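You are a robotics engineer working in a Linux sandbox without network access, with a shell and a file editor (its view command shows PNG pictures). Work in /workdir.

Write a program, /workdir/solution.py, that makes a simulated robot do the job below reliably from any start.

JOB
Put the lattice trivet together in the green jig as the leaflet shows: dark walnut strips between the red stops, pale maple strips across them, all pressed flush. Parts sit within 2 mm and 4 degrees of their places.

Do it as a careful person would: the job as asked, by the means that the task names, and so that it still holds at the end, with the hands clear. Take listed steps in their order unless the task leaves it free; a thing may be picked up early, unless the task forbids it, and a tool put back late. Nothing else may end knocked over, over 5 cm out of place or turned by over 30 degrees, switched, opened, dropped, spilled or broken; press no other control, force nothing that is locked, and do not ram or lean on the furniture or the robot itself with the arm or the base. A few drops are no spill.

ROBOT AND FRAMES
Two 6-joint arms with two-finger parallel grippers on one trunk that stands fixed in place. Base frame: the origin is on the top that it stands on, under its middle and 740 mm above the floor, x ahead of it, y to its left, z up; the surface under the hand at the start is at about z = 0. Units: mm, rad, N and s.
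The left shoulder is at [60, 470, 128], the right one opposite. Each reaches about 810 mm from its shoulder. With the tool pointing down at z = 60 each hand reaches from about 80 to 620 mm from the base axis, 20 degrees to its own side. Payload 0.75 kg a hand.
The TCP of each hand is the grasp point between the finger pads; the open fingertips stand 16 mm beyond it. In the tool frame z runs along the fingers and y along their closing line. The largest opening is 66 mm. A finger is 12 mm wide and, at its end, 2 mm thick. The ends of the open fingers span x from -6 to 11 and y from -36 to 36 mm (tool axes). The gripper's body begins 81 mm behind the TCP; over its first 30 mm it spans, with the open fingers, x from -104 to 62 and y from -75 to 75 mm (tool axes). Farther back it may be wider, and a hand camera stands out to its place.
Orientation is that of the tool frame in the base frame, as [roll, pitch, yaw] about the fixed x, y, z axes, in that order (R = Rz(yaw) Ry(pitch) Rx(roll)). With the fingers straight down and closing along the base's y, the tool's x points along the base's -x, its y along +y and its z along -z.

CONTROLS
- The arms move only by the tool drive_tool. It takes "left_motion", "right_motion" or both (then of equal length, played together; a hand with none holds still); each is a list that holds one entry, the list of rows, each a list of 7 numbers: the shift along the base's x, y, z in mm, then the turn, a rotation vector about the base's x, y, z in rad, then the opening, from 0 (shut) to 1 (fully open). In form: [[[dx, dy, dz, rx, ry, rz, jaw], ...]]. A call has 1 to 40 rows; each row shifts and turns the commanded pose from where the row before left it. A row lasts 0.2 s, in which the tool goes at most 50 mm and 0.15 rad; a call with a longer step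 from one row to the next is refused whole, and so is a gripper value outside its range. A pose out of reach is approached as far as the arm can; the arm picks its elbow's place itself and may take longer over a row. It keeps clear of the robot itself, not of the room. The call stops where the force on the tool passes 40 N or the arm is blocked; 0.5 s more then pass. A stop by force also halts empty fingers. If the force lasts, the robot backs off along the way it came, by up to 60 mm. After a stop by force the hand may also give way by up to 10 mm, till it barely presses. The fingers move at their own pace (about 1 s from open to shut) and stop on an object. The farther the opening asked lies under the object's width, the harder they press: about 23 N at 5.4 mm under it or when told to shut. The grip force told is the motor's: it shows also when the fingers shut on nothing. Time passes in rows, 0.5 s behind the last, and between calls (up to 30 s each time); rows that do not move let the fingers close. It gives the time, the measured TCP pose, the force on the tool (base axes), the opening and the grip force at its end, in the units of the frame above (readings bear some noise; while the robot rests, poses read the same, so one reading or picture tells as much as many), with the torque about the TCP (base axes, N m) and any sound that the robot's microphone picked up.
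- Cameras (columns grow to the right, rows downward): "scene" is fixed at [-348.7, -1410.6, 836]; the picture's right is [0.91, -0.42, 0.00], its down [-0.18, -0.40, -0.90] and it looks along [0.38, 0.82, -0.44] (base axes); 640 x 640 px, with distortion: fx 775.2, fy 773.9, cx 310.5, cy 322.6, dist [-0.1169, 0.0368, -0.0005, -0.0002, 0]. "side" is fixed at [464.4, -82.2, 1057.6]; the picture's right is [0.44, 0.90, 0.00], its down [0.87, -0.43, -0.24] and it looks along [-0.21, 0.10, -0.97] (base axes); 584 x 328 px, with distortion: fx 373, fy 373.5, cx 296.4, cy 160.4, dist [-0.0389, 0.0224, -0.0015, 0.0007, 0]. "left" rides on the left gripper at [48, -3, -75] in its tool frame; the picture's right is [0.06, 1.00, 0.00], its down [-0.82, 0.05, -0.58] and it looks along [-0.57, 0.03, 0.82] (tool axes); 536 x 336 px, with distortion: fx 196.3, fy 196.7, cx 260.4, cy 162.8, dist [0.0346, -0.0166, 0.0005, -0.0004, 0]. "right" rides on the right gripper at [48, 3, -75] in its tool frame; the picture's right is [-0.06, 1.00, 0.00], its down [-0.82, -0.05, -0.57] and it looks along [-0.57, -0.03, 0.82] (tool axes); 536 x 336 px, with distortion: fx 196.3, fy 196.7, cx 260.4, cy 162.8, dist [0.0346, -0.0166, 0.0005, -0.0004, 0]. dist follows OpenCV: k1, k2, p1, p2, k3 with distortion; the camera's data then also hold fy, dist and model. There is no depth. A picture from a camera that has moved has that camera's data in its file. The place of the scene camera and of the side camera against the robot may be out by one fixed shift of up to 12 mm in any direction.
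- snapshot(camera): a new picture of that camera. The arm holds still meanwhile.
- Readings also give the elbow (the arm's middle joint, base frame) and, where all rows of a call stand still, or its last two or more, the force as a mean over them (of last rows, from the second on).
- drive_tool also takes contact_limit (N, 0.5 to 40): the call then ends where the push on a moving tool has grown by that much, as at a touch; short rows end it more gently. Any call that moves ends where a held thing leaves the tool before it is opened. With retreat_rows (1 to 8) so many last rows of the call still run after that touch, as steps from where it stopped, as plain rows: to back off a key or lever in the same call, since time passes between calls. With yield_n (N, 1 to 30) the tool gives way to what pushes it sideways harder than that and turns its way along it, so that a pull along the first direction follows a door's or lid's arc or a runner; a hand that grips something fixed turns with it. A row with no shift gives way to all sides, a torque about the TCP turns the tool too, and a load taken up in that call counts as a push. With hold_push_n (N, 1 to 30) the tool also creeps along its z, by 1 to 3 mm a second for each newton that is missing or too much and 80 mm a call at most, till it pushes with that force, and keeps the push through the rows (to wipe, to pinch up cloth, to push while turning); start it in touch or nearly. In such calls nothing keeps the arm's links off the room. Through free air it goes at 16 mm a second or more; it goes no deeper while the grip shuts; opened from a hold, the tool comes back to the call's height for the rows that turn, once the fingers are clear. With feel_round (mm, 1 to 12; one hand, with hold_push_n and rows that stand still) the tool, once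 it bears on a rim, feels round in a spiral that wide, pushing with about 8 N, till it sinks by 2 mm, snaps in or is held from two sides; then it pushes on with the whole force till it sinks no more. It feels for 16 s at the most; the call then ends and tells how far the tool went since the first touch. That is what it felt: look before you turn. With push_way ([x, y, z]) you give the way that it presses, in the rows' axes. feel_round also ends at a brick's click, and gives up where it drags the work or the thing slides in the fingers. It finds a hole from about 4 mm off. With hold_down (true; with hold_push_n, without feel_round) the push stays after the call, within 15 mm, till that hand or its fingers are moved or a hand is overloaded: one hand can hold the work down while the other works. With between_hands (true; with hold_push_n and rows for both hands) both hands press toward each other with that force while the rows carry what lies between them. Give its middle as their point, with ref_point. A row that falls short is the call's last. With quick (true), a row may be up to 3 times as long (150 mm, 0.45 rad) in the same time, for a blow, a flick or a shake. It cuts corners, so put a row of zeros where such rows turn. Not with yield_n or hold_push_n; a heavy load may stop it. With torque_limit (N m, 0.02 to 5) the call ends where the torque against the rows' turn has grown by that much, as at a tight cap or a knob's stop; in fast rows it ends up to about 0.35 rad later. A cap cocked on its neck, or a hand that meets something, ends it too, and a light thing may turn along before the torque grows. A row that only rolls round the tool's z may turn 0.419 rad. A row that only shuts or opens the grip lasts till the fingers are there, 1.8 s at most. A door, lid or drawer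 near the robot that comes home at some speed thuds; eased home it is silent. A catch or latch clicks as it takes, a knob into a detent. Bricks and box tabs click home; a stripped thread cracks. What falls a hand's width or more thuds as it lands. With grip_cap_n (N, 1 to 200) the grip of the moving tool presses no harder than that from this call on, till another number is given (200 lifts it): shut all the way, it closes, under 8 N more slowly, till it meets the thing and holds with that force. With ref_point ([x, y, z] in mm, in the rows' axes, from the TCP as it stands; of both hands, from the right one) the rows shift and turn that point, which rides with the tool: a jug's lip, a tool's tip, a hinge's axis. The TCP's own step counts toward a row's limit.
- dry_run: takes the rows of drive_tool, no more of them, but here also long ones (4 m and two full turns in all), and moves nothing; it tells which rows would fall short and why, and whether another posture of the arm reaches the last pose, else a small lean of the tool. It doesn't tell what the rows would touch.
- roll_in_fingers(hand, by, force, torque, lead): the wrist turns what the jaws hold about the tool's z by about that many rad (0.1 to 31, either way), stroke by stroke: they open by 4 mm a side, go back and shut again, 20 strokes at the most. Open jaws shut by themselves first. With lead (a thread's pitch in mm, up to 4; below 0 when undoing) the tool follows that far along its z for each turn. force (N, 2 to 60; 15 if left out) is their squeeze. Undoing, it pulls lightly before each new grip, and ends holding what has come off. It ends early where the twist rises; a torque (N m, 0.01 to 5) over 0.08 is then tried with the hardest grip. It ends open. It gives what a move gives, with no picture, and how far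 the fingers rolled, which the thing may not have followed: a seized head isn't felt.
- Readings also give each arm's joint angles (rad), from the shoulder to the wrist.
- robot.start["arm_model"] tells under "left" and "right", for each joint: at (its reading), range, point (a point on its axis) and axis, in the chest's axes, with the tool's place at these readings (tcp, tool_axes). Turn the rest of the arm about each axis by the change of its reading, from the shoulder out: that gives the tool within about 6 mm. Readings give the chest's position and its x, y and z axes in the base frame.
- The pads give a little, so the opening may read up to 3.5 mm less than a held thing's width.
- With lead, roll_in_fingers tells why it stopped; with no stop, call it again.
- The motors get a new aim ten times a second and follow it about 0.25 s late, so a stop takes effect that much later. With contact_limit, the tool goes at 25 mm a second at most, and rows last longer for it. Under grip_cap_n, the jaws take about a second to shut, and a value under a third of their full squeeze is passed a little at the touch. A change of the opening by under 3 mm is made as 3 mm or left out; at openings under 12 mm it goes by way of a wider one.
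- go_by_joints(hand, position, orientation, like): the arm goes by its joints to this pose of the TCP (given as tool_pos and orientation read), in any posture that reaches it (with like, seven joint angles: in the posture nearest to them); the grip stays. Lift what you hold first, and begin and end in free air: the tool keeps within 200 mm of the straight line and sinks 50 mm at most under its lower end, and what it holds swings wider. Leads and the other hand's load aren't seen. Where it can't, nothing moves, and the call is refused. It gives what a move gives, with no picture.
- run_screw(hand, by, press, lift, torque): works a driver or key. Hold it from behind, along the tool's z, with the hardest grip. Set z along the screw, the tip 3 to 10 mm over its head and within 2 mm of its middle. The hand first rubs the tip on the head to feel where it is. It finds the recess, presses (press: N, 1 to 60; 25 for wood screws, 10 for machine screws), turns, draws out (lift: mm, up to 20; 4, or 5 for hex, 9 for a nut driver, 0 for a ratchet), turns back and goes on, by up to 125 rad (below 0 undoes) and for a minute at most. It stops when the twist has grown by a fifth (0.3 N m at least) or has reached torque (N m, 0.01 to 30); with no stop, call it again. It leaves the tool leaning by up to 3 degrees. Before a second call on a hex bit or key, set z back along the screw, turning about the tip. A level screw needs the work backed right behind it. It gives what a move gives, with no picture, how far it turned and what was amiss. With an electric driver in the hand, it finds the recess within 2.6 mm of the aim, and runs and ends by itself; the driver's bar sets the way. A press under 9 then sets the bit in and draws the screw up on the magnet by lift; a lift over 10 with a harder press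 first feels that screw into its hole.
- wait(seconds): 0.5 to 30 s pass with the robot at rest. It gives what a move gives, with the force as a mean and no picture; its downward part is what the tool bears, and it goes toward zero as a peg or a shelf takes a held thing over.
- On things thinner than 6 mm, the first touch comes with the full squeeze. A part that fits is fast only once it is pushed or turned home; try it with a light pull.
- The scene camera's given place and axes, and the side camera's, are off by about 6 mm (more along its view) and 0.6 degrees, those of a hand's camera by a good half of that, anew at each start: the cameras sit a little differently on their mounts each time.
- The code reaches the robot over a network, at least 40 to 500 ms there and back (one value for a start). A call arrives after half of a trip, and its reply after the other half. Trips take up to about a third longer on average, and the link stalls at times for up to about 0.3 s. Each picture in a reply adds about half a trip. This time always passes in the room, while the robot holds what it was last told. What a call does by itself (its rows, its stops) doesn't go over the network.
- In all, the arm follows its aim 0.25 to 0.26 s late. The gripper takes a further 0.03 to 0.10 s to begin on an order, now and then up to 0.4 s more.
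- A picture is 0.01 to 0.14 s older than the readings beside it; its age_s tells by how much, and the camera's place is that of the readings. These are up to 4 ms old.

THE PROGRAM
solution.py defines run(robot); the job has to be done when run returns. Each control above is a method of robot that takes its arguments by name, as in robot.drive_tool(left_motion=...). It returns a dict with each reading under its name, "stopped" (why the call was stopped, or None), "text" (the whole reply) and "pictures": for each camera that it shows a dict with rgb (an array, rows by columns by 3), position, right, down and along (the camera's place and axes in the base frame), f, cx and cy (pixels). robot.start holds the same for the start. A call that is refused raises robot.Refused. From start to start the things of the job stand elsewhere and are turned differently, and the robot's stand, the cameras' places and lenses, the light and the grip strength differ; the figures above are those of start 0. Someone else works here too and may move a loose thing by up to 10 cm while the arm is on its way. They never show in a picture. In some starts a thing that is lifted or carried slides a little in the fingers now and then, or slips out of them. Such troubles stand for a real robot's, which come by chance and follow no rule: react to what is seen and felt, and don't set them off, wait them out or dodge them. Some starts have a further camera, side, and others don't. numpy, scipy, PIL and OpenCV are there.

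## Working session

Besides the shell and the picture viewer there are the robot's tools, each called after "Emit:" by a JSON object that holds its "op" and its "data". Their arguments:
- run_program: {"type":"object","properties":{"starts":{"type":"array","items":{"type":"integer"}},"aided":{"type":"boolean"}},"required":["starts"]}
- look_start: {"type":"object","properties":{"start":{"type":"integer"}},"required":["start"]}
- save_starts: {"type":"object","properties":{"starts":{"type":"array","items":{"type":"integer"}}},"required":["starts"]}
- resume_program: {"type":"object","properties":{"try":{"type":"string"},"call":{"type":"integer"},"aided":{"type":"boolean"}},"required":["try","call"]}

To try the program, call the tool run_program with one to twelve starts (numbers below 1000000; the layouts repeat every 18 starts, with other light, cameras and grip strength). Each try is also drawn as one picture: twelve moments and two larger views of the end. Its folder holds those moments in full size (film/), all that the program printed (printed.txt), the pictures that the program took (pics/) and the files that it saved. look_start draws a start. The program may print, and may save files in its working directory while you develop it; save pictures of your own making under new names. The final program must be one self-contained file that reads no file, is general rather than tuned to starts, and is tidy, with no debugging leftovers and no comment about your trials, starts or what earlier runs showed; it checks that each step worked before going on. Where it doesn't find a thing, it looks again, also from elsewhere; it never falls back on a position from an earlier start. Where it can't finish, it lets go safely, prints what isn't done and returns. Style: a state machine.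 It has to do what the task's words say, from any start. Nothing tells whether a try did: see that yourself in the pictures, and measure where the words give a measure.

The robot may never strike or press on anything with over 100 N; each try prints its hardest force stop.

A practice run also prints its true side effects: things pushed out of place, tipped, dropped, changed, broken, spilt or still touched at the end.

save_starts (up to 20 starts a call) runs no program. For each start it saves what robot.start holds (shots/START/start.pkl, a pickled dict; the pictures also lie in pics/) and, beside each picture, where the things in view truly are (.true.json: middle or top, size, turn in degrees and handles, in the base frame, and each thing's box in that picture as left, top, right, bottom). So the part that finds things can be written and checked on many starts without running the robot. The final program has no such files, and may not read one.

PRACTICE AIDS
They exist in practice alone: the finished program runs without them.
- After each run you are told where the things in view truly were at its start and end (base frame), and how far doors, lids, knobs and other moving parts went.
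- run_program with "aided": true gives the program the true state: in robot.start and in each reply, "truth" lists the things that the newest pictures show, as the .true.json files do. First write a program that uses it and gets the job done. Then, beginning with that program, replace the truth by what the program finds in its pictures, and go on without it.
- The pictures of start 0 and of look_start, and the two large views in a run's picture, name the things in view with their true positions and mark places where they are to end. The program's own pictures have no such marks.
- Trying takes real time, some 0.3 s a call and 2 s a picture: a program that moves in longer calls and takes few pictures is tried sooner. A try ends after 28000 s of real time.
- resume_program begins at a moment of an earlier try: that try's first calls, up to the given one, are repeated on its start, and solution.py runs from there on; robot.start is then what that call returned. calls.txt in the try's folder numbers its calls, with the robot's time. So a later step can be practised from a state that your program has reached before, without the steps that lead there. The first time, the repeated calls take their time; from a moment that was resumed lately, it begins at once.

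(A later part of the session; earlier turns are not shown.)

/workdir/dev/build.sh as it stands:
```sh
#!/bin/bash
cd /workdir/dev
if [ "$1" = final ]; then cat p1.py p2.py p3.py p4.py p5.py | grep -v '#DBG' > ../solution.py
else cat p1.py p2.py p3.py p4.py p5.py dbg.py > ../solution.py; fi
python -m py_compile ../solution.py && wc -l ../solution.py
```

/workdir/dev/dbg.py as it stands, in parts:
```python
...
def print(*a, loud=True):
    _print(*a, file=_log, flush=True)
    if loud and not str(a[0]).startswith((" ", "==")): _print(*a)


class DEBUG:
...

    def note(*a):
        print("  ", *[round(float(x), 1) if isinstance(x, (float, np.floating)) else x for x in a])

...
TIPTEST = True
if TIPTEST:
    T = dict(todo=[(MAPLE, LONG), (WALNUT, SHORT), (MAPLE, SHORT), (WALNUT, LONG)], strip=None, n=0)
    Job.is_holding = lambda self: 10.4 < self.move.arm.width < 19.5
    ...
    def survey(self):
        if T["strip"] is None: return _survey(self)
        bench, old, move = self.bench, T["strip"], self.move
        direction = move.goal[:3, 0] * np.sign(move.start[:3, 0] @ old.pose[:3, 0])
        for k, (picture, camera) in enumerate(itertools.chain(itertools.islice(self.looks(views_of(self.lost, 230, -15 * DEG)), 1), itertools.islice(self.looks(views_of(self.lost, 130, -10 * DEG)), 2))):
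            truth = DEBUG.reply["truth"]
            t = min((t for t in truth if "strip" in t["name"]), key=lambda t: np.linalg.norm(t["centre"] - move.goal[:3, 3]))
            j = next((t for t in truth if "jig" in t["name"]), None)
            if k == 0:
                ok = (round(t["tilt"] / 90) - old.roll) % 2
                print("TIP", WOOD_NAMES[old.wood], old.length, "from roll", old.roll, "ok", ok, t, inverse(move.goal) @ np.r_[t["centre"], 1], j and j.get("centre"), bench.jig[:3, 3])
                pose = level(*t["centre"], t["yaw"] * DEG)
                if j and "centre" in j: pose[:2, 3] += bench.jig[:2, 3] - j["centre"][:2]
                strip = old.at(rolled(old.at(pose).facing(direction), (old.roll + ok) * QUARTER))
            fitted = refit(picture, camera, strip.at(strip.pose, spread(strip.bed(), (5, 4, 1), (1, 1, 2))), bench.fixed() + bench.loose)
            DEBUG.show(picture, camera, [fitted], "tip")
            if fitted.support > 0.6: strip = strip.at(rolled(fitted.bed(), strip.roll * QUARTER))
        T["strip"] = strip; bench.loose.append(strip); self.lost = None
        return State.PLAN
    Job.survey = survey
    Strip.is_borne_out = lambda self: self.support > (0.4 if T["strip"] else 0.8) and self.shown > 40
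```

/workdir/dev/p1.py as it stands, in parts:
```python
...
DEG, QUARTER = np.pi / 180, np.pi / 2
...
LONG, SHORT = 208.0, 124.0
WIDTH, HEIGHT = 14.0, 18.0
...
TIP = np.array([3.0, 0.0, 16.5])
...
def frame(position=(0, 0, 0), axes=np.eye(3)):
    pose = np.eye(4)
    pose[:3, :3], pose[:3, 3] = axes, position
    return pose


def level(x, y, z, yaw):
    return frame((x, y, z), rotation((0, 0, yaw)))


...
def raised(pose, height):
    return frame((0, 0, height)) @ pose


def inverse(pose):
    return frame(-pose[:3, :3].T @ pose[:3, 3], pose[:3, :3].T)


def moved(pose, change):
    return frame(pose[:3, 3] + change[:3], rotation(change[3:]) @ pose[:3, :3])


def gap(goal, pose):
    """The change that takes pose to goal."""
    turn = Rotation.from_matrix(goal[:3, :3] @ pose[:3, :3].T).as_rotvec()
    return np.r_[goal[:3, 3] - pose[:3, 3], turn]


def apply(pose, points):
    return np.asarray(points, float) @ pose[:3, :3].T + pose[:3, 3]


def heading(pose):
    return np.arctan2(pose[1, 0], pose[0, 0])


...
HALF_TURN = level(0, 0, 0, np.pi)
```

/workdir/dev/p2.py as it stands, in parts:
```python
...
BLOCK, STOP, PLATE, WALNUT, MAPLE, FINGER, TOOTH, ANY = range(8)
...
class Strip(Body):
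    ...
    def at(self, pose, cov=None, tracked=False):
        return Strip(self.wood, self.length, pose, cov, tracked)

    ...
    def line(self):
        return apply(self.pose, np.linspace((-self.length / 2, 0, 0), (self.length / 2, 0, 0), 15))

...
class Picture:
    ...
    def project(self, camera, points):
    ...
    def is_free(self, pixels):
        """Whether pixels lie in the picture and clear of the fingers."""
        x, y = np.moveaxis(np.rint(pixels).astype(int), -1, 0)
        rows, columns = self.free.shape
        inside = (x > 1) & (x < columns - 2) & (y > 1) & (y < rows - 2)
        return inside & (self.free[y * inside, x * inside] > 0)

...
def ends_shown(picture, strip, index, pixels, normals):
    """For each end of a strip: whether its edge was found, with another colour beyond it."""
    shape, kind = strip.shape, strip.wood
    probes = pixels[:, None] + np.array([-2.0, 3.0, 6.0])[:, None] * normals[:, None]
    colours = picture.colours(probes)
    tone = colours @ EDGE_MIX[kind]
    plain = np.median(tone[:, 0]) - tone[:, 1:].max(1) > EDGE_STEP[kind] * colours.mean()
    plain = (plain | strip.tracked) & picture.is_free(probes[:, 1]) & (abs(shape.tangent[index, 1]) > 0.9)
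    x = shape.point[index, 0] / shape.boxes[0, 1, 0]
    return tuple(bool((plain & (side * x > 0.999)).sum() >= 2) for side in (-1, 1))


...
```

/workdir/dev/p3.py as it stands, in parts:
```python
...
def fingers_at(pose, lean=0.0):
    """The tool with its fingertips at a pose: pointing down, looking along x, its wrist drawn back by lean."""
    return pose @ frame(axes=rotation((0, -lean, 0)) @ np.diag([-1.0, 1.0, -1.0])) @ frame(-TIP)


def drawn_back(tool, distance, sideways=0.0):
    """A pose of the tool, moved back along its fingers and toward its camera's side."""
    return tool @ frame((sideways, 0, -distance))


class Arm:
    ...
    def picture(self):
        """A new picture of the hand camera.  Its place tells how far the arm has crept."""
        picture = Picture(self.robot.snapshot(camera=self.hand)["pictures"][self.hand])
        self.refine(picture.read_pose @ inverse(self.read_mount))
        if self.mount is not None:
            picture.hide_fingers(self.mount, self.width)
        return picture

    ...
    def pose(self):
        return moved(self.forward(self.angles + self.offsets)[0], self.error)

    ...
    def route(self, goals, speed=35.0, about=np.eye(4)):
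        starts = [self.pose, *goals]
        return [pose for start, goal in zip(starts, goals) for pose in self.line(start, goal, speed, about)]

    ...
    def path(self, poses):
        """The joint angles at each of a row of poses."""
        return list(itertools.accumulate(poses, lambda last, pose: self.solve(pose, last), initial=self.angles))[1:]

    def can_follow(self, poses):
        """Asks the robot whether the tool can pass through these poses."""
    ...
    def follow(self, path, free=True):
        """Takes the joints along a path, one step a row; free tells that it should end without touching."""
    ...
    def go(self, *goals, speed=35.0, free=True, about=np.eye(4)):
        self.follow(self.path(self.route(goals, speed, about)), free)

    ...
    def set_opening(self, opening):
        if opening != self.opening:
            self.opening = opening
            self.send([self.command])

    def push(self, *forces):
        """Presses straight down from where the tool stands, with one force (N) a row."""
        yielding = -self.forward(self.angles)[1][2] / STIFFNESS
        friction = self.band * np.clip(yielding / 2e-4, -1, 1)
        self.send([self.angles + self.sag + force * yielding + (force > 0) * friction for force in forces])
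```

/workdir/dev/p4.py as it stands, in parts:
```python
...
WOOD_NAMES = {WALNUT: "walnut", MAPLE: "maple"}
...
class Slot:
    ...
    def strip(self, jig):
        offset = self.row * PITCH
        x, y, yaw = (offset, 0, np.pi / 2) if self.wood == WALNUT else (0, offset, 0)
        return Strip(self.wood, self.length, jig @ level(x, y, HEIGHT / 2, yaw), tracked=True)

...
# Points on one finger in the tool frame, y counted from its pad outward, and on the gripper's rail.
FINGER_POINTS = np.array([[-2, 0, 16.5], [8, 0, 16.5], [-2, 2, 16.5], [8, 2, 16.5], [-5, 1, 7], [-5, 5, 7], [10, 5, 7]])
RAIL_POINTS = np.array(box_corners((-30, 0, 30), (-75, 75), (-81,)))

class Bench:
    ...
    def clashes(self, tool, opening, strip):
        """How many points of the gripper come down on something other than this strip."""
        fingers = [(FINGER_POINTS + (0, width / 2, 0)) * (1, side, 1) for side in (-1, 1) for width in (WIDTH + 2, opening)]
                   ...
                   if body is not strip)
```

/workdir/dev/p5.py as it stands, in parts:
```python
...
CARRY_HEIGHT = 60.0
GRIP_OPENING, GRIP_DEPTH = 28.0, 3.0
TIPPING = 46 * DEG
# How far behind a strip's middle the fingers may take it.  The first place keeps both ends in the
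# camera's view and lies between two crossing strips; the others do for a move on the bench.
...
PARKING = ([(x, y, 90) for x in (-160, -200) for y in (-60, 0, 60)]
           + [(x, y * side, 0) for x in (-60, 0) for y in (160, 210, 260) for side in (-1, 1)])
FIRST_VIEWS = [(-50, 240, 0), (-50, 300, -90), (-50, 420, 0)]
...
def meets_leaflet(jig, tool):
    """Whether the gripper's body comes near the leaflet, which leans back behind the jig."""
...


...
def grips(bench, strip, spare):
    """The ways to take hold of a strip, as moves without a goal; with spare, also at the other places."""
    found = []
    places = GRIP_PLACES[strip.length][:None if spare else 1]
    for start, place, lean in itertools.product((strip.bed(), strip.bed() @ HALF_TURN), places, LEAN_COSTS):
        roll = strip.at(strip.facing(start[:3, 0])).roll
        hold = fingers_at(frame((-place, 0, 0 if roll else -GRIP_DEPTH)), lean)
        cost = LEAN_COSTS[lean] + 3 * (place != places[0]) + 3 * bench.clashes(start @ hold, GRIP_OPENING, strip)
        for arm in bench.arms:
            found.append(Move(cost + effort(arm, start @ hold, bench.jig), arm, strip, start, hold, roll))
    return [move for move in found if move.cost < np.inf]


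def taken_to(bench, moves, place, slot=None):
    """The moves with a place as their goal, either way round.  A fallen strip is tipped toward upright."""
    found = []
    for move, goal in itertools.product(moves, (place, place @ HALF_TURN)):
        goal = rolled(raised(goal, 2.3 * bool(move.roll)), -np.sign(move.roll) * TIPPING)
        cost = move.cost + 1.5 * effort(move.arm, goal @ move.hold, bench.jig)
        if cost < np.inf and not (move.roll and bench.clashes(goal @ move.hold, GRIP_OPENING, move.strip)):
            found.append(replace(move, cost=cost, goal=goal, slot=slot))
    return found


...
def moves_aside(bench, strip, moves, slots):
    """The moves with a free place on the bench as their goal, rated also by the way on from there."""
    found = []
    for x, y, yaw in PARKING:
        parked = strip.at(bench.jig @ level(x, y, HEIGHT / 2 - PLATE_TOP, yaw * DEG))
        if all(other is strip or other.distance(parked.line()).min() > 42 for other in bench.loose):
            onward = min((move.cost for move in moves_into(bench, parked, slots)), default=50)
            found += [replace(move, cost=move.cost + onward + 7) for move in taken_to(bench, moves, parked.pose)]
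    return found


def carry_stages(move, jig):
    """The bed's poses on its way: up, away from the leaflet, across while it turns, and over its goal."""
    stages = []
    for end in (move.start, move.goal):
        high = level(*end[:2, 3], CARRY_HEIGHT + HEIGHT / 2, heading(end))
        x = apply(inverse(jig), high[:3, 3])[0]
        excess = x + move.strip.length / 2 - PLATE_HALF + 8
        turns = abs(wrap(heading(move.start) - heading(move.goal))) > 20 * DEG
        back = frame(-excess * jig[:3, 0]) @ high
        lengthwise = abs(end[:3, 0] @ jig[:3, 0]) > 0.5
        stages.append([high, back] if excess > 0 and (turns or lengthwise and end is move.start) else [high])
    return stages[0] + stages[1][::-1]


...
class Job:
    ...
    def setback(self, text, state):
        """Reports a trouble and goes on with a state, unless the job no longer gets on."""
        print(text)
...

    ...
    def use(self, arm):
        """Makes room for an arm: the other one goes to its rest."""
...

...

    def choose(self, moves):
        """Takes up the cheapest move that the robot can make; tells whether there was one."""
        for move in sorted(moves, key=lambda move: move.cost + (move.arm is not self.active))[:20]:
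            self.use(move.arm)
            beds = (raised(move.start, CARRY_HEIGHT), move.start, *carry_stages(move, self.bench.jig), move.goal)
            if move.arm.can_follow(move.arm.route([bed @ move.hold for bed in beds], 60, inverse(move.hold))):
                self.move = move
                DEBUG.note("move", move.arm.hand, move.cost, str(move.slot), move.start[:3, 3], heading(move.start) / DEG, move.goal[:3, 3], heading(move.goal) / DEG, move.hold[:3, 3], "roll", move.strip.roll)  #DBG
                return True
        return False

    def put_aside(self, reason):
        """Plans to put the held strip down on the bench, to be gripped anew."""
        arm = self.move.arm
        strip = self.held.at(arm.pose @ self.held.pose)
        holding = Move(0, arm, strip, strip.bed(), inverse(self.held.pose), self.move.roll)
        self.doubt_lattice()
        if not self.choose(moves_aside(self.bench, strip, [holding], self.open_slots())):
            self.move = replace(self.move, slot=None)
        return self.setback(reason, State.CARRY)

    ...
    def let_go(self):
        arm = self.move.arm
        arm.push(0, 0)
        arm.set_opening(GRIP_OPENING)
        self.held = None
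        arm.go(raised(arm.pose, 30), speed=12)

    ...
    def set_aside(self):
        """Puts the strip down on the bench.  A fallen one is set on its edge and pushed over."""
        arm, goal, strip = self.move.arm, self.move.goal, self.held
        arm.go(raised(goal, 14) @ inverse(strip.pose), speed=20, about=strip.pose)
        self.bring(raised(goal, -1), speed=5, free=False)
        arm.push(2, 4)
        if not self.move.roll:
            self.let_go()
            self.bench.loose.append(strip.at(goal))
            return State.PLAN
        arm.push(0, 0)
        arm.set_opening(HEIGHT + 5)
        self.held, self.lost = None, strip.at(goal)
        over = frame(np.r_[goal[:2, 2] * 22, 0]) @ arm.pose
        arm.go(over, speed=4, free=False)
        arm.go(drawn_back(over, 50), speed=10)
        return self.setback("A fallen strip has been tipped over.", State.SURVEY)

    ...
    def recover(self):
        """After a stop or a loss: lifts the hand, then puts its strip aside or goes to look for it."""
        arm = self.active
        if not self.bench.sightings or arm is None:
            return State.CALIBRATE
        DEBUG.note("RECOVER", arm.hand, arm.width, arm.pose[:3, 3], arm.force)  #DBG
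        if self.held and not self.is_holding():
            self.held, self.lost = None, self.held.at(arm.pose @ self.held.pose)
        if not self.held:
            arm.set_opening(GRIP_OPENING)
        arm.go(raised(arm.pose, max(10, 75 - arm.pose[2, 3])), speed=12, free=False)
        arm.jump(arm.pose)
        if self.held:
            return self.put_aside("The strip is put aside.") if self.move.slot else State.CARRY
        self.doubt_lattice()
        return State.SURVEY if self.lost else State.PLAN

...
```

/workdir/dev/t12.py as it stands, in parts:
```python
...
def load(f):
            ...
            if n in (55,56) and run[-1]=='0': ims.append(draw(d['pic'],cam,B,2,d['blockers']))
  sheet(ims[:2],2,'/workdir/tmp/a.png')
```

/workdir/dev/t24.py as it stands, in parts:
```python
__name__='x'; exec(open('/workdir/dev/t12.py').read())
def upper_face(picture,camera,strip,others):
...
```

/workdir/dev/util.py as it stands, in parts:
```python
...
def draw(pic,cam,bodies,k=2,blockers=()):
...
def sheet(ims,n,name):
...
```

```bash
cd /workdir; cat > dev/zoom.py <<'E'
__name__='x'; exec(open('/workdir/dev/t12.py').read())
def zoom(f,size=(150,110),k=3,dots=False):
    d=load(f); s=d['strips'][0] if d['strips'] else None
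    data=next(iter(d['data'].values())); im=data['rgb'][:,:,::-1].copy()
    c=d['pic'].project(d['camera'],s.line()); c=c[d['pic'].is_free(c)].mean(0) if s is not None else (268,168)
    im=draw(d['pic'],d['camera'],d['strips'],k,d['bodies'])[::-1,::-1] if dots else cv2.resize(im,None,fx=k,fy=k,interpolation=cv2.INTER_CUBIC)
    im=cv2.getRectSubPix(np.ascontiguousarray(im),(size[0]*k,size[1]*k),(float(c[0]*k),float(c[1]*k)))[::-1,::-1].copy()
    cv2.putText(im,f[-12:-4],(5,20),0,0.7,(0,255,255),2); return im
if sys.argv[1:]:
    fs=[glob.glob(f'/workdir/runs/{sys.argv[1]}/d{int(n):03d}*.pkl')[0] for n in sys.argv[2].split(',')]
    sheet([zoom(f,(170,170),2,len(sys.argv)>3) for f in fs],min(4,len(fs)),'/workdir/tmp/a.png')
E
python dev/zoom.py 016_start41 16,17,18,19,55,56,57,58
```

```text
(no output)
```

View /workdir/tmp/a.png

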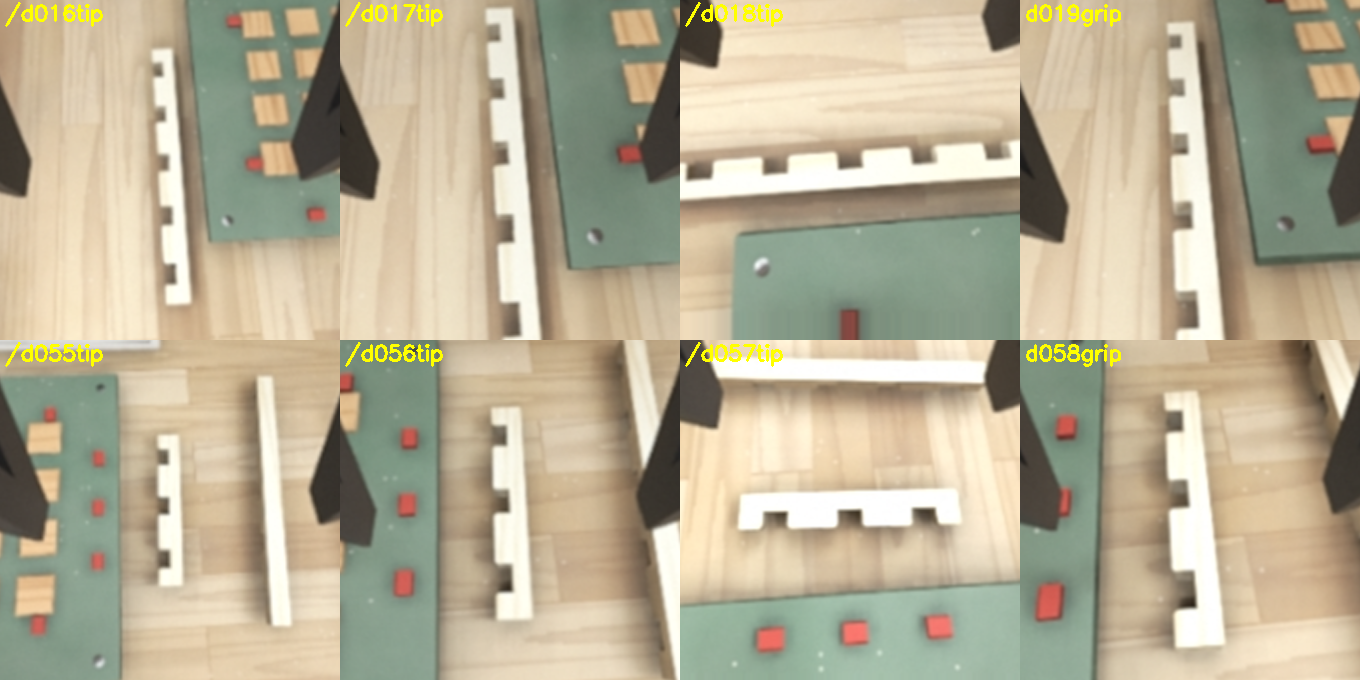

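```bash
cd /workdir; python - <<'E'
def edit(p,pairs):
    s=open(p).read()
    for a,b in pairs:
        assert s.count(a)==1,(s.count(a),a)
        s=s.replace(a,b)
    open(p,'w').write(s)
edit('/workdir/dev/p2.py',[
("""    plain = (plain | strip.tracked) & picture.is_free(probes[:, 1]) & (abs(shape.tangent[index, 1]) > 0.9)
""","""    across = abs(shape.tangent[index, 1 + strip.roll % 2]) > 0.9
    plain = (plain | strip.tracked) & picture.is_free(probes[:, 1]) & across
""")])
edit('/workdir/dev/p5.py',[
("""def carry_stages(move, jig):""",'''def tipping_stages(goal, hold):
    """The tool's poses after it has set a strip on its edge: sideways, to push it over, and away."""
    over = frame(np.r_[22 * goal[:2, 2] / np.sin(TIPPING), -2]) @ goal @ hold
    return over, raised(drawn_back(over, 20), 30)


def carry_stages(move, jig):'''),
("""            if move.arm.can_follow(move.arm.route([bed @ move.hold for bed in beds], 60, inverse(move.hold))):
""","""            tools = [bed @ move.hold for bed in beds] + list(tipping_stages(move.goal, move.hold) if move.roll else ())
            if move.arm.can_follow(move.arm.route(tools, 60, inverse(move.hold))):
"""),
("""        arm.push(2, 4)
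        if not self.move.roll:""","""        DEBUG.tip(self, "brought")  #DBG
        arm.push(2, 4)
        DEBUG.tip(self, "pushed")  #DBG
        if not self.move.roll:"""),
("""        over = frame(np.r_[goal[:2, 2] * 22, 0]) @ arm.pose
        arm.go(over, speed=4, free=False)
        arm.go(drawn_back(over, 50), speed=10)
""","""        DEBUG.tip(self, "opened")  #DBG
        over, away = tipping_stages(arm.pose @ strip.pose, inverse(strip.pose))
        arm.go(moved(arm.pose, gap(over, arm.pose) * 0.4), speed=4, free=False); DEBUG.tip(self, "half")  #DBG
        arm.go(over, speed=4, free=False)
        DEBUG.tip(self, "over")  #DBG
        arm.go(away, speed=10)
"""),
])
edit('/workdir/dev/dbg.py',[
("    def note(*a):","""    def tip(job, tag):
        if not TIPTEST: return
        arm, move = job.move.arm, job.move
        r = job.robot.snapshot(camera=arm.hand)
        t = min((t for t in r["truth"] if "strip" in t["name"]), key=lambda t: np.linalg.norm(t["centre"] - move.goal[:3, 3]))
        way = np.r_[move.goal[:2, 2], 0] / np.sin(TIPPING); tip = apply(arm.pose, TIP) - apply(move.goal @ move.hold, TIP)
        print("    STEP", tag, "tip way/z", round(tip @ way, 1), round(tip[2], 1), "rot", gap(arm.pose, move.goal @ move.hold)[3:] / DEG, "F", arm.force, "w", arm.width, "| truth way", round((t["centre"] - move.goal[:3, 3]) @ way, 1), "z", t["centre"][2], "tilt", t["tilt"], t["foot_top_z"])

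    def note(*a):"""),
("todo=[(MAPLE, LONG), (WALNUT, SHORT), (MAPLE, SHORT), (WALNUT, LONG)]","todo=[(MAPLE, LONG), (WALNUT, SHORT)]"),
("self.support > (0.4 if","self.support > (0.6 if"),
])
E
dev/build.sh
```

```text
1740 ../solution.py
```

Emit:
{"op": "run_program", "data": {"starts": [41], "aided": true}}

```text
start 41: the program ran to its end; ended at 238 s after 180 calls; force stops 0; side effects: none; picture: runs/017_start41/film.png
truly, at the start (base frame, mm): long walnut strip middle [384.0, 206.0, 9.0], turned 177.0 degrees; long walnut strip middle [360.0, 293.0, 9.0], turned 1.0 degrees; long walnut strip middle [428.0, 348.0, 9.0], turned 0.0 degrees; short walnut strip middle [334.0, 257.0, 9.0], turned -4.0 degrees; short walnut strip middle [433.0, 434.0, 9.0], turned 10.0 degrees; long maple strip middle [367.0, -134.0, 9.0], turned 0.0 degrees; long maple strip middle [381.0, -220.0, 9.0], turned -4.0 degrees; long maple strip middle [348.0, -301.0, 9.0], turned -4.0 degrees; short maple strip middle [457.0, -181.0, 9.0], turned 0.0 degrees; short maple strip middle [363.0, -406.0, 9.0], turned -24.0 degrees; leaflet middle [627.0, 73.0, 133.0], turned -91.0 degrees; buffing cloth middle [390.0, 565.0, 21.0], its own corners [[401.0, 562.0, 1.0], [413.0, 639.0, 1.0], [317.0, 579.0, 1.0], [355.0, 445.0, 10.0]], 19% lying open
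truly, at the end (base frame, mm): long walnut strip middle [384.0, 206.0, 9.0], turned 177.0 degrees; long walnut strip middle [360.0, 293.0, 9.0], turned 1.0 degrees; long walnut strip middle [428.0, 348.0, 9.0], turned 0.0 degrees; short walnut strip middle [334.0, 257.0, 9.0], turned -4.0 degrees; short walnut strip middle [433.0, 434.0, 9.0], turned 10.0 degrees; long maple strip middle [203.0, -29.0, 7.0], turned 90.0 degrees; long maple strip middle [381.0, -220.0, 9.0], turned -4.0 degrees; long maple strip middle [348.0, -301.0, 9.0], turned -4.0 degrees; short maple strip middle [457.0, -181.0, 9.0], turned 0.0 degrees; short maple strip middle [363.0, -406.0, 9.0], turned -24.0 degrees; buffing cloth middle [390.0, 565.0, 21.0], its own corners [[401.0, 562.0, 1.0], [413.0, 639.0, 1.0], [317.0, 579.0, 1.0], [355.0, 445.0, 10.0]], 19% lying open; tread board middle [246.0, -686.0, 9.0], turned -1.0 degrees; leg board middle [301.0, -855.0, 60.0], turned -92.0 degrees
A fallen strip has been tipped over.
TIP maple 208.0 from roll 0 ok 1 {'name': 'long maple strip', 'centre': [215.0, -32.0, 7.0], 'size': [208.0, 14.0, 18.0], 'yaw': 88.0, 'tilt': 90, 'foot_top_z': [0.0, 14.0]} [-1.8 -0.4 -5.8  1. ] None [378.9  29.8  12. ]
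A fallen strip has been tipped over.
TIP maple 208.0 from roll 1 ok 0 {'name': 'long maple strip', 'centre': [203.0, -29.0, 7.0], 'size': [208.0, 14.0, 18.0], 'yaw': 90.0, 'tilt': 90, 'foot_top_z': [0.0, 14.0]} [  1.2   7.9 -14.4   1. ] None [378.9  29.8  12. ]
A fallen strip has been tipped over.
TIP maple 208.0 from roll 1 ok 0 {'name': 'long maple strip', 'centre': [203.0, -30.0, 7.0], 'size': [208.0, 14.0, 18.0], 'yaw': 90.0, 'tilt': 90, 'foot_top_z': [0.0, 14.0]} [  0.2   7.9 -14.4   1. ] None [378.9  29.8  12. ]
A fallen strip has been tipped over.
TIP maple 208.0 from roll 1 ok 0 {'name': 'long maple strip', 'centre': [203.0, -29.0, 7.0], 'size': [208.0, 14.0, 18.0], 'yaw': 90.0, 'tilt': 90, 'foot_top_z': [0.0, 14.0]} [  1.2   7.9 -14.4   1. ] None [378.9  29.8  12. ]
no move
All ten strips lie flush in their places.
```

```bash
cd /workdir; grep "STEP\|  move\|^TIP" runs/017_start41/log.txt | sed -E "s/\{.*'tilt': ([0-9]+).*\}.*/tilt \1/; s/ +/ /g" | cut -c1-150
```

```text
 move right 57.0 None [ 375.7 -134.2 7.2] 0.2 [218.9 -30.2 11.3] 90.0 [-60. 0. 13.5] roll 0
 STEP brought tip way/z -0.1 -0.7 rot [-0.3 -0.1 -0.3] F [ 0.6 -0.5 2.5] w 13.2 | truth way -6.9 z 12.0 tilt 47 [0.0, 25.0]
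 STEP pushed tip way/z -0.3 -2.0 rot [-0.1 -0.1 -0.2] F [-0.9 -1. 7.9] w 13.2 | truth way -6.9 z 12.0 tilt 47 [0.0, 23.0]
 STEP opened tip way/z -1.2 -0.1 rot [-0.2 0.1 0. ] F [1.4 0.5 2.6] w 22.3 | truth way -5.9 z 11.0 tilt 56 [0.0, 22.0]
 STEP half tip way/z 2.8 1.3 rot [-0.3 0.5 0.7] F [-8.8 -5.8 4.3] w 22.6 | truth way -4.9 z 11.0 tilt 61 [0.0, 21.0]
 STEP over tip way/z 7.2 2.6 rot [-0.8 1.7 1.8] F [-13.8 -12. 7.5] w 21.4 | truth way -3.9 z 7.0 tilt 90 [0.0, 14.0]
TIP maple 208.0 from roll 0 ok 1 tilt 90
 move right 57.0 None [223. -31.9 5.1] 87.5 [218.9 -30.2 11.3] 90.0 [-60. 0. 16.5] roll 1
 STEP brought tip way/z -1.2 -1.9 rot [-0.5 0.1 -0.2] F [-0.9 -0.4 2.4] w 16.9 | truth way -6.9 z 12.0 tilt 136 [0.0, 24.0]
 STEP pushed tip way/z -1.1 -2.3 rot [-0.6 0.1 -0.2] F [1.6 2.1 8.4] w 16.9 | truth way -6.9 z 11.0 tilt 136 [0.0, 23.0]
 STEP opened tip way/z -2.0 -1.4 rot [-0.8 0.2 0. ] F [-1.9 -2.6 0.6] w 22.9 | truth way -15.9 z 7.0 tilt 90 [0.0, 14.0]
 STEP half tip way/z 1.3 -0.6 rot [-1. 0.8 0.8] F [-9.2 -6.4 4.3] w 22.2 | truth way -15.9 z 7.0 tilt 90 [0.0, 14.0]
 STEP over tip way/z 5.0 0.2 rot [-1.5 1.7 2.3] F [-15.4 -12.9 9. ] w 20.8 | truth way -15.9 z 7.0 tilt 90 [0.0, 14.0]
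TIP maple 208.0 from roll 1 ok 0 tilt 90
 move right 57.0 None [211.4 -29.3 5.3] 89.5 [218.9 -30.2 11.3] 90.0 [-60. 0. 16.5] roll 1
 STEP brought tip way/z -0.3 -1.5 rot [-0.2 -0.2 -0.3] F [0.9 1.5 3.6] w 16.9 | truth way -7.9 z 11.0 tilt 136 [0.0, 23.0]
 STEP pushed tip way/z -0.5 -1.8 rot [-0.1 -0. -0.4] F [4. 3.1 9.9] w 16.9 | truth way -7.9 z 11.0 tilt 136 [0.0, 23.0]
 STEP opened tip way/z -0.8 -1.4 rot [-0.1 -0.2 -0.3] F [ 0.9 1.1 -0.2] w 22.9 | truth way -15.9 z 7.0 tilt 90 [0.0, 14.0]
 STEP half tip way/z 1.4 -1.4 rot [-0.1 0.4 0.6] F [-7.7 -7.6 4.5] w 22.1 | truth way -15.9 z 7.0 tilt 90 [0.0, 14.0]
 STEP over tip way/z 4.6 -0.4 rot [-0.5 1.3 1.4] F [-12.2 -8.9 6.8] w 21.2 | truth way -15.9 z 7.0 tilt 90 [0.0, 14.0]
TIP maple 208.0 from roll 1 ok 0 tilt 90
 move right 57.0 None [211.4 -30.6 5.3] 89.8 [218.9 -30.2 11.3] 90.0 [-60. 0. 16.5] roll 1
 STEP brought tip way/z -1.1 -2.8 rot [-0.1 -0.2 -0.3] F [0.3 0.7 3.1] w 16.9 | truth way -6.9 z 11.0 tilt 136 [0.0, 23.0]
 STEP pushed tip way/z -1.3 -3.0 rot [ 0. -0.1 -0.3] F [4. 3.5 8.3] w 16.9 | truth way -6.9 z 11.0 tilt 136 [0.0, 23.0]
 STEP opened tip way/z -1.9 -2.4 rot [ 0.3 -0.3 -0.4] F [ 2.5 3.1 -0.6] w 22.8 | truth way -15.9 z 7.0 tilt 90 [0.0, 14.0]
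 STEP half tip way/z 1.3 -1.5 rot [0.4 0. 0.3] F [-6.8 -6. 3.8] w 22.4 | truth way -15.9 z 7.0 tilt 90 [0.0, 14.0]
 STEP over tip way/z 4.6 -0.7 rot [-0.3 1. 1.4] F [-15. -13.1 7. ] w 20.9 | truth way -15.9 z 7.0 tilt 90 [0.0, 14.0]
TIP maple 208.0 from roll 1 ok 0 tilt 90
```

```bash
cd /workdir; cat > dev/ed.py <<'E'
def edit(p,pairs):
    p='/workdir/dev/'+p; s=open(p).read()
    for a,b in pairs:
        assert s.count(a)==1,(s.count(a),a)
        s=s.replace(a,b)
    open(p,'w').write(s)
def between(p,start,end,new):
    p='/workdir/dev/'+p; s=open(p).read()
    assert s.count(start)==1,(s.count(start),start)
    i=s.index(start); j=s.index(end,i+1) if end else len(s)
    open(p,'w').write(s[:i]+new+s[j:])
E
python - <<'E'
exec(open('/workdir/dev/ed.py').read())
edit('p4.py',[("""FINGER_POINTS = np.array([[-2, 0, 16.5], [8, 0, 16.5], [-2, 2, 16.5], [8, 2, 16.5], [-5, 1, 7], [-5, 5, 7], [10, 5, 7]])
""","""FINGER_POINTS = np.array([[-2, 0, 16.5], [8, 0, 16.5], [-2, 2, 16.5], [8, 2, 16.5], [-5, 1, 7], [-5, 5, 7], [10, 5, 7],
                          [3, 10, -2], [3, 15, -13], [3, 24, -36]])
""")])
between('p5.py','def tipping_stages','def carry_stages','''def tipping_stages(goal, hold):
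    """The tool's poses after it has set a strip on its edge: sideways, to push it over, back, and upright."""
    over = frame(np.r_[12 * goal[:2, 2] / np.sin(TIPPING), -1]) @ goal @ hold
    return [over, drawn_back(over, 40), level(*goal[:2, 3], 70, heading(goal)) @ hold]


''')
between('p5.py','    def choose(self, moves):','    def put_aside','''    def choose(self, moves):
        """Takes up the cheapest move that the robot can make; tells whether there was one."""
        moves = sorted(moves, key=lambda move: move.cost + (move.arm is not self.active))
        for move in itertools.islice((move for move in moves if has_room(self.bench, move)), 40):
            self.use(move.arm)
            beds = (raised(move.start, CARRY_HEIGHT), move.start, *carry_stages(move, self.bench.jig), move.goal)
            tools = [bed @ move.hold for bed in beds] + (tipping_stages(move.goal, move.hold) if move.roll else [])
            if move.arm.can_follow(move.arm.route(tools, 60, inverse(move.hold))):
                self.move = move
                DEBUG.note("move", move.arm.hand, move.cost, str(move.slot), move.start[:3, 3], heading(move.start) / DEG, move.goal[:3, 3], heading(move.goal) / DEG, move.hold[:3, 3], "roll", move.roll)  #DBG
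                return True
        return False

''')
edit('p5.py',[
("        if cost < np.inf and not (move.roll and bench.clashes(goal @ move.hold, GRIP_OPENING, move.strip)):\n","        if cost < np.inf:\n"),
("def carry_stages(move, jig):",'''def has_room(bench, move):
    """Whether the leaning hand stays clear of other things while it tips a strip over."""
    tools = [move.goal @ move.hold, tipping_stages(move.goal, move.hold)[0]] if move.roll else []
    return not any(bench.clashes(tool, TIPPING_OPENING, move.strip) or meets_leaflet(bench.jig, tool) for tool in tools)


def carry_stages(move, jig):'''),
("TIPPING = 46 * DEG\n","TIPPING, TIPPING_OPENING = 47 * DEG, 20.5\n"),
("0 if roll else -GRIP_DEPTH","-1 if roll else -GRIP_DEPTH"),
("for x in (-60, 0) for y in (160, 210, 260) for side","for x in (-120, -60, 0) for y in range(165, 330, 40) for side"),
(".min() > 42 for other",".min() > 35 for other"),
("arm.set_opening(HEIGHT + 5)","arm.set_opening(TIPPING_OPENING)"),
("over, away = tipping_stages(","over, *away = tipping_stages("),
("        arm.go(away, speed=10)\n","        arm.go(*away, speed=15)\n"),
("        arm.go(moved(arm.pose, gap(over, arm.pose) * 0.4), speed=4, free=False); DEBUG.tip(self, \"half\")  #DBG\n",""),
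("""        arm.go(raised(arm.pose, max(10, 75 - arm.pose[2, 3])), speed=12, free=False)
""","""        lifted = raised(arm.pose, max(10, 85 - arm.pose[2, 3]))
        upright = level(*lifted[:3, 3], heading(lifted @ HALF_TURN)) @ frame(axes=fingers_at(np.eye(4))[:3, :3])
        arm.go(lifted if arm.can_follow(arm.route([lifted])) else upright, speed=12, free=False)
"""),
])
edit('dbg.py',[("todo=[(MAPLE, LONG), (WALNUT, SHORT)]","todo=[(MAPLE, LONG), (WALNUT, SHORT), (MAPLE, SHORT), (WALNUT, LONG)]"),
("""print("TIP", WOOD_NAMES[old.wood], old.length, "from roll", old.roll, "ok", ok, t, inverse(move.goal) @ np.r_[t["centre"], 1], j and j.get("centre"), bench.jig[:3, 3])""",
"""print(" TIP", WOOD_NAMES[old.wood], old.length, "from roll", old.roll, "ok", ok, "tilt", t["tilt"])"""),
("""        DEBUG.tip""" if 0 else "    def tip(job, tag):\n        if not TIPTEST: return","    def tip(job, tag):\n        if not TIPTEST or tag in ('brought', 'pushed'): return")])
E
dev/build.sh
```

```text
1749 ../solution.py
```

Emit:
{"op": "run_program", "data": {"starts": [41,20], "aided": true}}

```text
start 41: the program crashed; ended at 220 s after 153 calls; force stops 0; side effects: none; picture: runs/018_start41/film.png
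truly, at the start (base frame, mm): long walnut strip middle [384.0, 206.0, 9.0], turned 177.0 degrees; long walnut strip middle [360.0, 293.0, 9.0], turned 1.0 degrees; long walnut strip middle [428.0, 348.0, 9.0], turned 0.0 degrees; short walnut strip middle [334.0, 257.0, 9.0], turned -4.0 degrees; short walnut strip middle [433.0, 434.0, 9.0], turned 10.0 degrees; long maple strip middle [367.0, -134.0, 9.0], turned 0.0 degrees; long maple strip middle [381.0, -220.0, 9.0], turned -4.0 degrees; long maple strip middle [348.0, -301.0, 9.0], turned -4.0 degrees; short maple strip middle [457.0, -181.0, 9.0], turned 0.0 degrees; short maple strip middle [363.0, -406.0, 9.0], turned -24.0 degrees; leaflet middle [627.0, 73.0, 133.0], turned -91.0 degrees; buffing cloth middle [390.0, 565.0, 21.0], its own corners [[401.0, 562.0, 1.0], [413.0, 639.0, 1.0], [317.0, 579.0, 1.0], [355.0, 445.0, 10.0]], 19% lying open
truly, at the end (base frame, mm): 
A fallen strip has been tipped over.
A fallen strip has been tipped over.
A fallen strip has been tipped over.
A fallen strip has been tipped over.
Traceback (most recent call last):
  File "solution.py", line 1618, in run
    Job(robot).run()
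    ~~~~~~~~~~~~~~^^
  File "solution.py", line 1209, in run
    state = getattr(self, state.name.lower())()
  File "solution.py", line 1735, in survey
    t = min((t for t in truth if "strip" in t["name"]), key=lambda t: np.linalg.norm(t["centre"] - move.goal[:3, 3]))
ValueError: min() iterable argument is empty

start 20: the program ran to its end; ended at 634 s after 361 calls; force stops 0; side effects: none; picture: runs/018_start20/film.png
truly, at the start (base frame, mm): long walnut strip middle [188.0, 138.0, 9.0], turned 10.0 degrees; long walnut strip middle [276.0, 240.0, 9.0], turned -5.0 degrees; long walnut strip middle [226.0, 282.0, 9.0], turned -1.0 degrees; short walnut strip middle [212.0, 198.0, 9.0], turned 1.0 degrees; short walnut strip middle [304.0, 324.0, 9.0], turned 11.0 degrees; long maple strip middle [143.0, -183.0, 9.0], turned -10.0 degrees; long maple strip middle [267.0, -279.0, 9.0], turned 0.0 degrees; long maple strip middle [208.0, -340.0, 9.0], turned 0.0 degrees; short maple strip middle [175.0, -237.0, 9.0], turned -6.0 degrees; short maple strip middle [340.0, -470.0, 9.0], turned -120.0 degrees; leaflet middle [517.0, 42.0, 133.0], turned -86.0 degrees; buffing cloth middle [290.0, 515.0, 21.0], its own corners [[301.0, 512.0, 1.0], [313.0, 589.0, 1.0], [217.0, 529.0, 1.0], [255.0, 395.0, 10.0]], 19% lying open
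truly, at the end (base frame, mm): long walnut strip middle [188.0, 130.0, 9.0], turned 11.0 degrees; long walnut strip middle [276.0, 240.0, 9.0], turned -5.0 degrees; long walnut strip middle [226.0, 282.0, 9.0], turned -1.0 degrees; short walnut strip middle [149.0, 176.0, 7.0], turned -1.0 degrees; short walnut strip middle [304.0, 324.0, 9.0], turned 11.0 degrees; long maple strip middle [106.0, -78.0, 7.0], turned 90.0 degrees; long maple strip middle [186.0, -265.0, 9.0], turned -1.0 degrees; long maple strip middle [208.0, -340.0, 9.0], turned 0.0 degrees; short maple strip middle [208.0, -177.0, 7.0], turned 0.0 degrees; short maple strip middle [340.0, -470.0, 9.0], turned -120.0 degrees; buffing cloth middle [290.0, 515.0, 21.0], its own corners [[301.0, 512.0, 1.0], [313.0, 589.0, 1.0], [217.0, 529.0, 1.0], [255.0, 395.0, 10.0]], 19% lying open; tread board middle [146.0, -736.0, 9.0], turned -1.0 degrees
The strip no longer lies as it did.
A fallen strip has been tipped over.
A fallen strip has been tipped over.
A fallen strip has been tipped over.
A fallen strip has been tipped over.
The fingers did not close on the strip as they should.
A fallen strip has been tipped over.
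The strip no longer lies as it did.
CARRY: stopped in row 7 (right hand): the held thing left the tool; the commanded pose is now the measured one
A fallen strip has been tipped over.
A fallen strip has been tipped over.
A fallen strip has been tipped over.
no move
All ten strips lie flush in their places.
```

```bash
cd /workdir; for s in 41 20; do grep "STEP\|  move\|TIP" runs/018_start$s/log.txt | sed -E "s/ +/ /g; s/rot \[[^]]*\]//; s/\[[-0-9. ]*\] roll/roll/" | cut -c1-110 | awk '/STEP opened/{o=$0;sub(/.*tilt/,"",o);next} /STEP over/{sub(/STEP over tip/,""); printf "%s | open%s\n",$0,o;next} /move/{sub(/None \[[^]]*\] [-0-9.]*/,"");printf "%s",$0;next} {print}'; done
```

```text
 move right 57.0  [178.8 -30.3 11.3] 90.0 roll -1  way/z 8.7 -2.1  F [-5.4 -5. 1.7] w 20.2 | truth way -3.8 z 7.0 tilt 90 [0.0, 14.0] | open 54 [0.0, 22.0]
 TIP maple 208.0 from roll 0 ok 1 tilt 90
 move right 57.0  [178.8 -30.3 11.3] 90.0 roll -1  way/z 14.2 -1.4  F [-5.1 -5.8 1.3] w 20.9 | truth way -14.8 z 7.0 tilt 90 [0.0, 14.0] | open 90 [0.0, 14.0]
 TIP maple 208.0 from roll 1 ok 0 tilt 90
 move right 57.0  [178.8 -30.3 11.3] 90.0 roll -1  way/z 8.8 -2.9  F [-4.5 -5.4 2.4] w 20.9 | truth way -15.8 z 7.0 tilt 90 [0.0, 14.0] | open 90 [0.0, 14.0]
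 TIP maple 208.0 from roll 1 ok 0 tilt 90
 move right 57.0  [178.8 -30.3 11.3] 90.0 roll -1  way/z 9.0 -2.6  F [-5.1 -5.2 4.1] w 21.2 | truth way -1.8 z 9.0 tilt 180 [0.0, 18.0] | open 133 [0.0, 23.0]
 move right 57.0  [ 72.4 -82.2 11.3] 90.2 roll -1 TIP maple 208.0 from roll 0 ok 0 tilt 0
 move right 57.2  [112.4 -82. 11.3] 90.2 roll 1  way/z 0.8 0.4  F [ 3.2 -4.9 4.8] w 19.7 | truth way 0.4 z 11.0 tilt 59 [0.0, 21.0] | open 52 [0.0, 22.0]
 TIP maple 208.0 from roll 0 ok 1 tilt 90
 move right 57.0  [112.4 -82. 11.3] 90.2 roll 1  way/z 12.1 0.9  F [ 2.5 -5.7 2.6] w 20.9 | truth way 8.4 z 9.0 tilt 180 [0.0, 18.0] | open 131 [0.0, 22.0]
 TIP maple 208.0 from roll 1 ok 1 tilt 180
 move right 57.0  [112.4 -82. 11.3] 90.2 roll 1  way/z 13.9 1.5  F [ 2.8 -4.9 1.5] w 20.2 | truth way 6.4 z 7.0 tilt 90 [0.0, 14.0] | open 124 [0.0, 22.0]
 TIP maple 208.0 from roll 2 ok 1 tilt 90
 move left 57.0  [151.3 183.1 11.3] 0.2 roll -1  way/z 6.7 -1.1  F [-0.5 9.5 4.8] w 19.4 | truth way 1.1 z 9.0 tilt 73 [0.0, 19.0] | open 56 [0.0, 22.0]
 TIP walnut 124.0 from roll 0 ok 1 tilt 90
 move left 57.8  [151.3 183.1 11.3] 0.2 roll 1 TIP walnut 124.0 from roll 1 ok 0 tilt 90
 move left 57.0  [151.3 183.1 11.3] 0.2 roll 1  way/z 8.4 4.7  F [ 1.6 -3.9 0.7] w 20.9 | truth way -7.1 z 7.0 tilt 90 [0.0, 14.0] | open 51 [0.0, 22.0]
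 TIP walnut 124.0 from roll 1 ok 0 tilt 90
 move left 57.0  [151.3 183.1 11.3] 0.2 roll 1 TIP walnut 124.0 from roll 1 ok 0 tilt 90
 move right 57.0  [ 212.8 -186.6 11.3] 0.2 roll -1 TIP maple 124.0 from roll 0 ok 0 tilt 0
 move right 57.0  [ 212.8 -186.6 11.3] 0.2 roll -1  way/z 12.4 -3.6  F [ 2.3 3.3 -0.9] w 20.2 | truth way 5.4 z 7.0 tilt 90 [0.0, 14.0] | open 57 [0.0, 22.0]
 TIP maple 124.0 from roll 0 ok 1 tilt 90
 move right 57.0  [ 212.8 -186.6 11.3] 0.2 roll -1  way/z 12.4 -1.5  F [ 2.3 3.3 -2.8] w 20.9 | truth way -6.6 z 7.0 tilt 90 [0.0, 14.0] | open 90 [0.0, 14.0]
 TIP maple 124.0 from roll 1 ok 0 tilt 90
 move right 57.0  [ 212.8 -186.6 11.3] 0.2 roll -1  way/z 12.4 -2.0  F [ 2.3 2.6 -2.4] w 20.9 | truth way -9.6 z 7.0 tilt 90 [0.0, 14.0] | open 90 [0.0, 14.0]
 TIP maple 124.0 from roll 1 ok 0 tilt 90
```

```bash
cd /workdir; python - <<'E'
exec(open('/workdir/dev/ed.py').read())
between('p5.py','def tipping_stages','def has_room','''def tipping_stages(goal, hold):
    """The tool's poses after it has set a strip on its edge: braced on it, across, back, and upright."""
    braced, across = (frame(np.r_[way * goal[:2, 2] / np.sin(TIPPING), down]) @ goal @ hold
                      for way, down in ((6, -5), (14, -2)))
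    return [braced, across, drawn_back(across, 40), level(*goal[:2, 3], 70, heading(goal)) @ hold]


''')
edit('p5.py',[("tipping_stages(move.goal, move.hold)[0]]","raised(tipping_stages(move.goal, move.hold)[1], 2)]")])
between('p5.py','''        arm.push(0, 0)
        arm.set_opening(TIPPING_OPENING)''','''        return self.setback("A fallen strip''','''        braced, across, *away = tipping_stages(arm.pose @ strip.pose, inverse(strip.pose))
        arm.follow(arm.path([braced] * 3), free=False)
        DEBUG.tip(self, "braced")  #DBG
        self.held, self.lost = None, strip.at(goal)
        arm.set_opening(TIPPING_OPENING)
        DEBUG.tip(self, "opened")  #DBG
        arm.follow(arm.path([across] * 3), free=False)
        DEBUG.tip(self, "over")  #DBG
        arm.go(*away, speed=15)
''')
edit('dbg.py',[("""            j = next(""","""            if t is None: continue
            j = next("""),("""key=lambda t: np.linalg.norm(t["centre"] - move.goal[:3, 3]))
            if t is None""","""key=lambda t: np.linalg.norm(t["centre"] - move.goal[:3, 3]), default=None)
            if t is None"""),("            if k == 0:\n","            if strip is None:\n"),("        direction = move.goal","        strip = None\n        direction = move.goal"),
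("""                if j and "centre" in j: pose[:2, 3] += bench.jig[:2, 3] - j["centre"][:2]
""","""                pose[:2, 3] += T.get("offset", 0)
"""),("""            if fitted.support > 0.6: strip""","""            if fitted.support > 0.8: T["offset"] = fitted.pose[:2, 3] - t["centre"][:2]
            if fitted.support > 0.6: strip""")])
E
cat > dev/tips.sh <<'E'
grep "STEP\|  move\|TIP" /workdir/runs/$1/log.txt | sed -E "s/ +/ /g; s/rot \[[^]]*\]//; s/\[[-0-9. ]*\] roll/roll/" | awk '/STEP/{sub(/STEP /,"");sub(/tip way.z/,"");sub(/ w .*truth/,"");sub(/ \[[-0-9., ]*\]$/,"");sub(/ z [0-9.]* tilt/,"");printf " |%s",$0;next} /move/{sub(/[0-9.]* None \[[^]]*\] [-0-9.]*/,"");sub(/move/,"");printf "%s",$0;next} {print}'
E
dev/build.sh; ls runs/018_start41/pics | tail -3
```

```text
1754 ../solution.py
176_right.png
180_right.json
180_right.png
```

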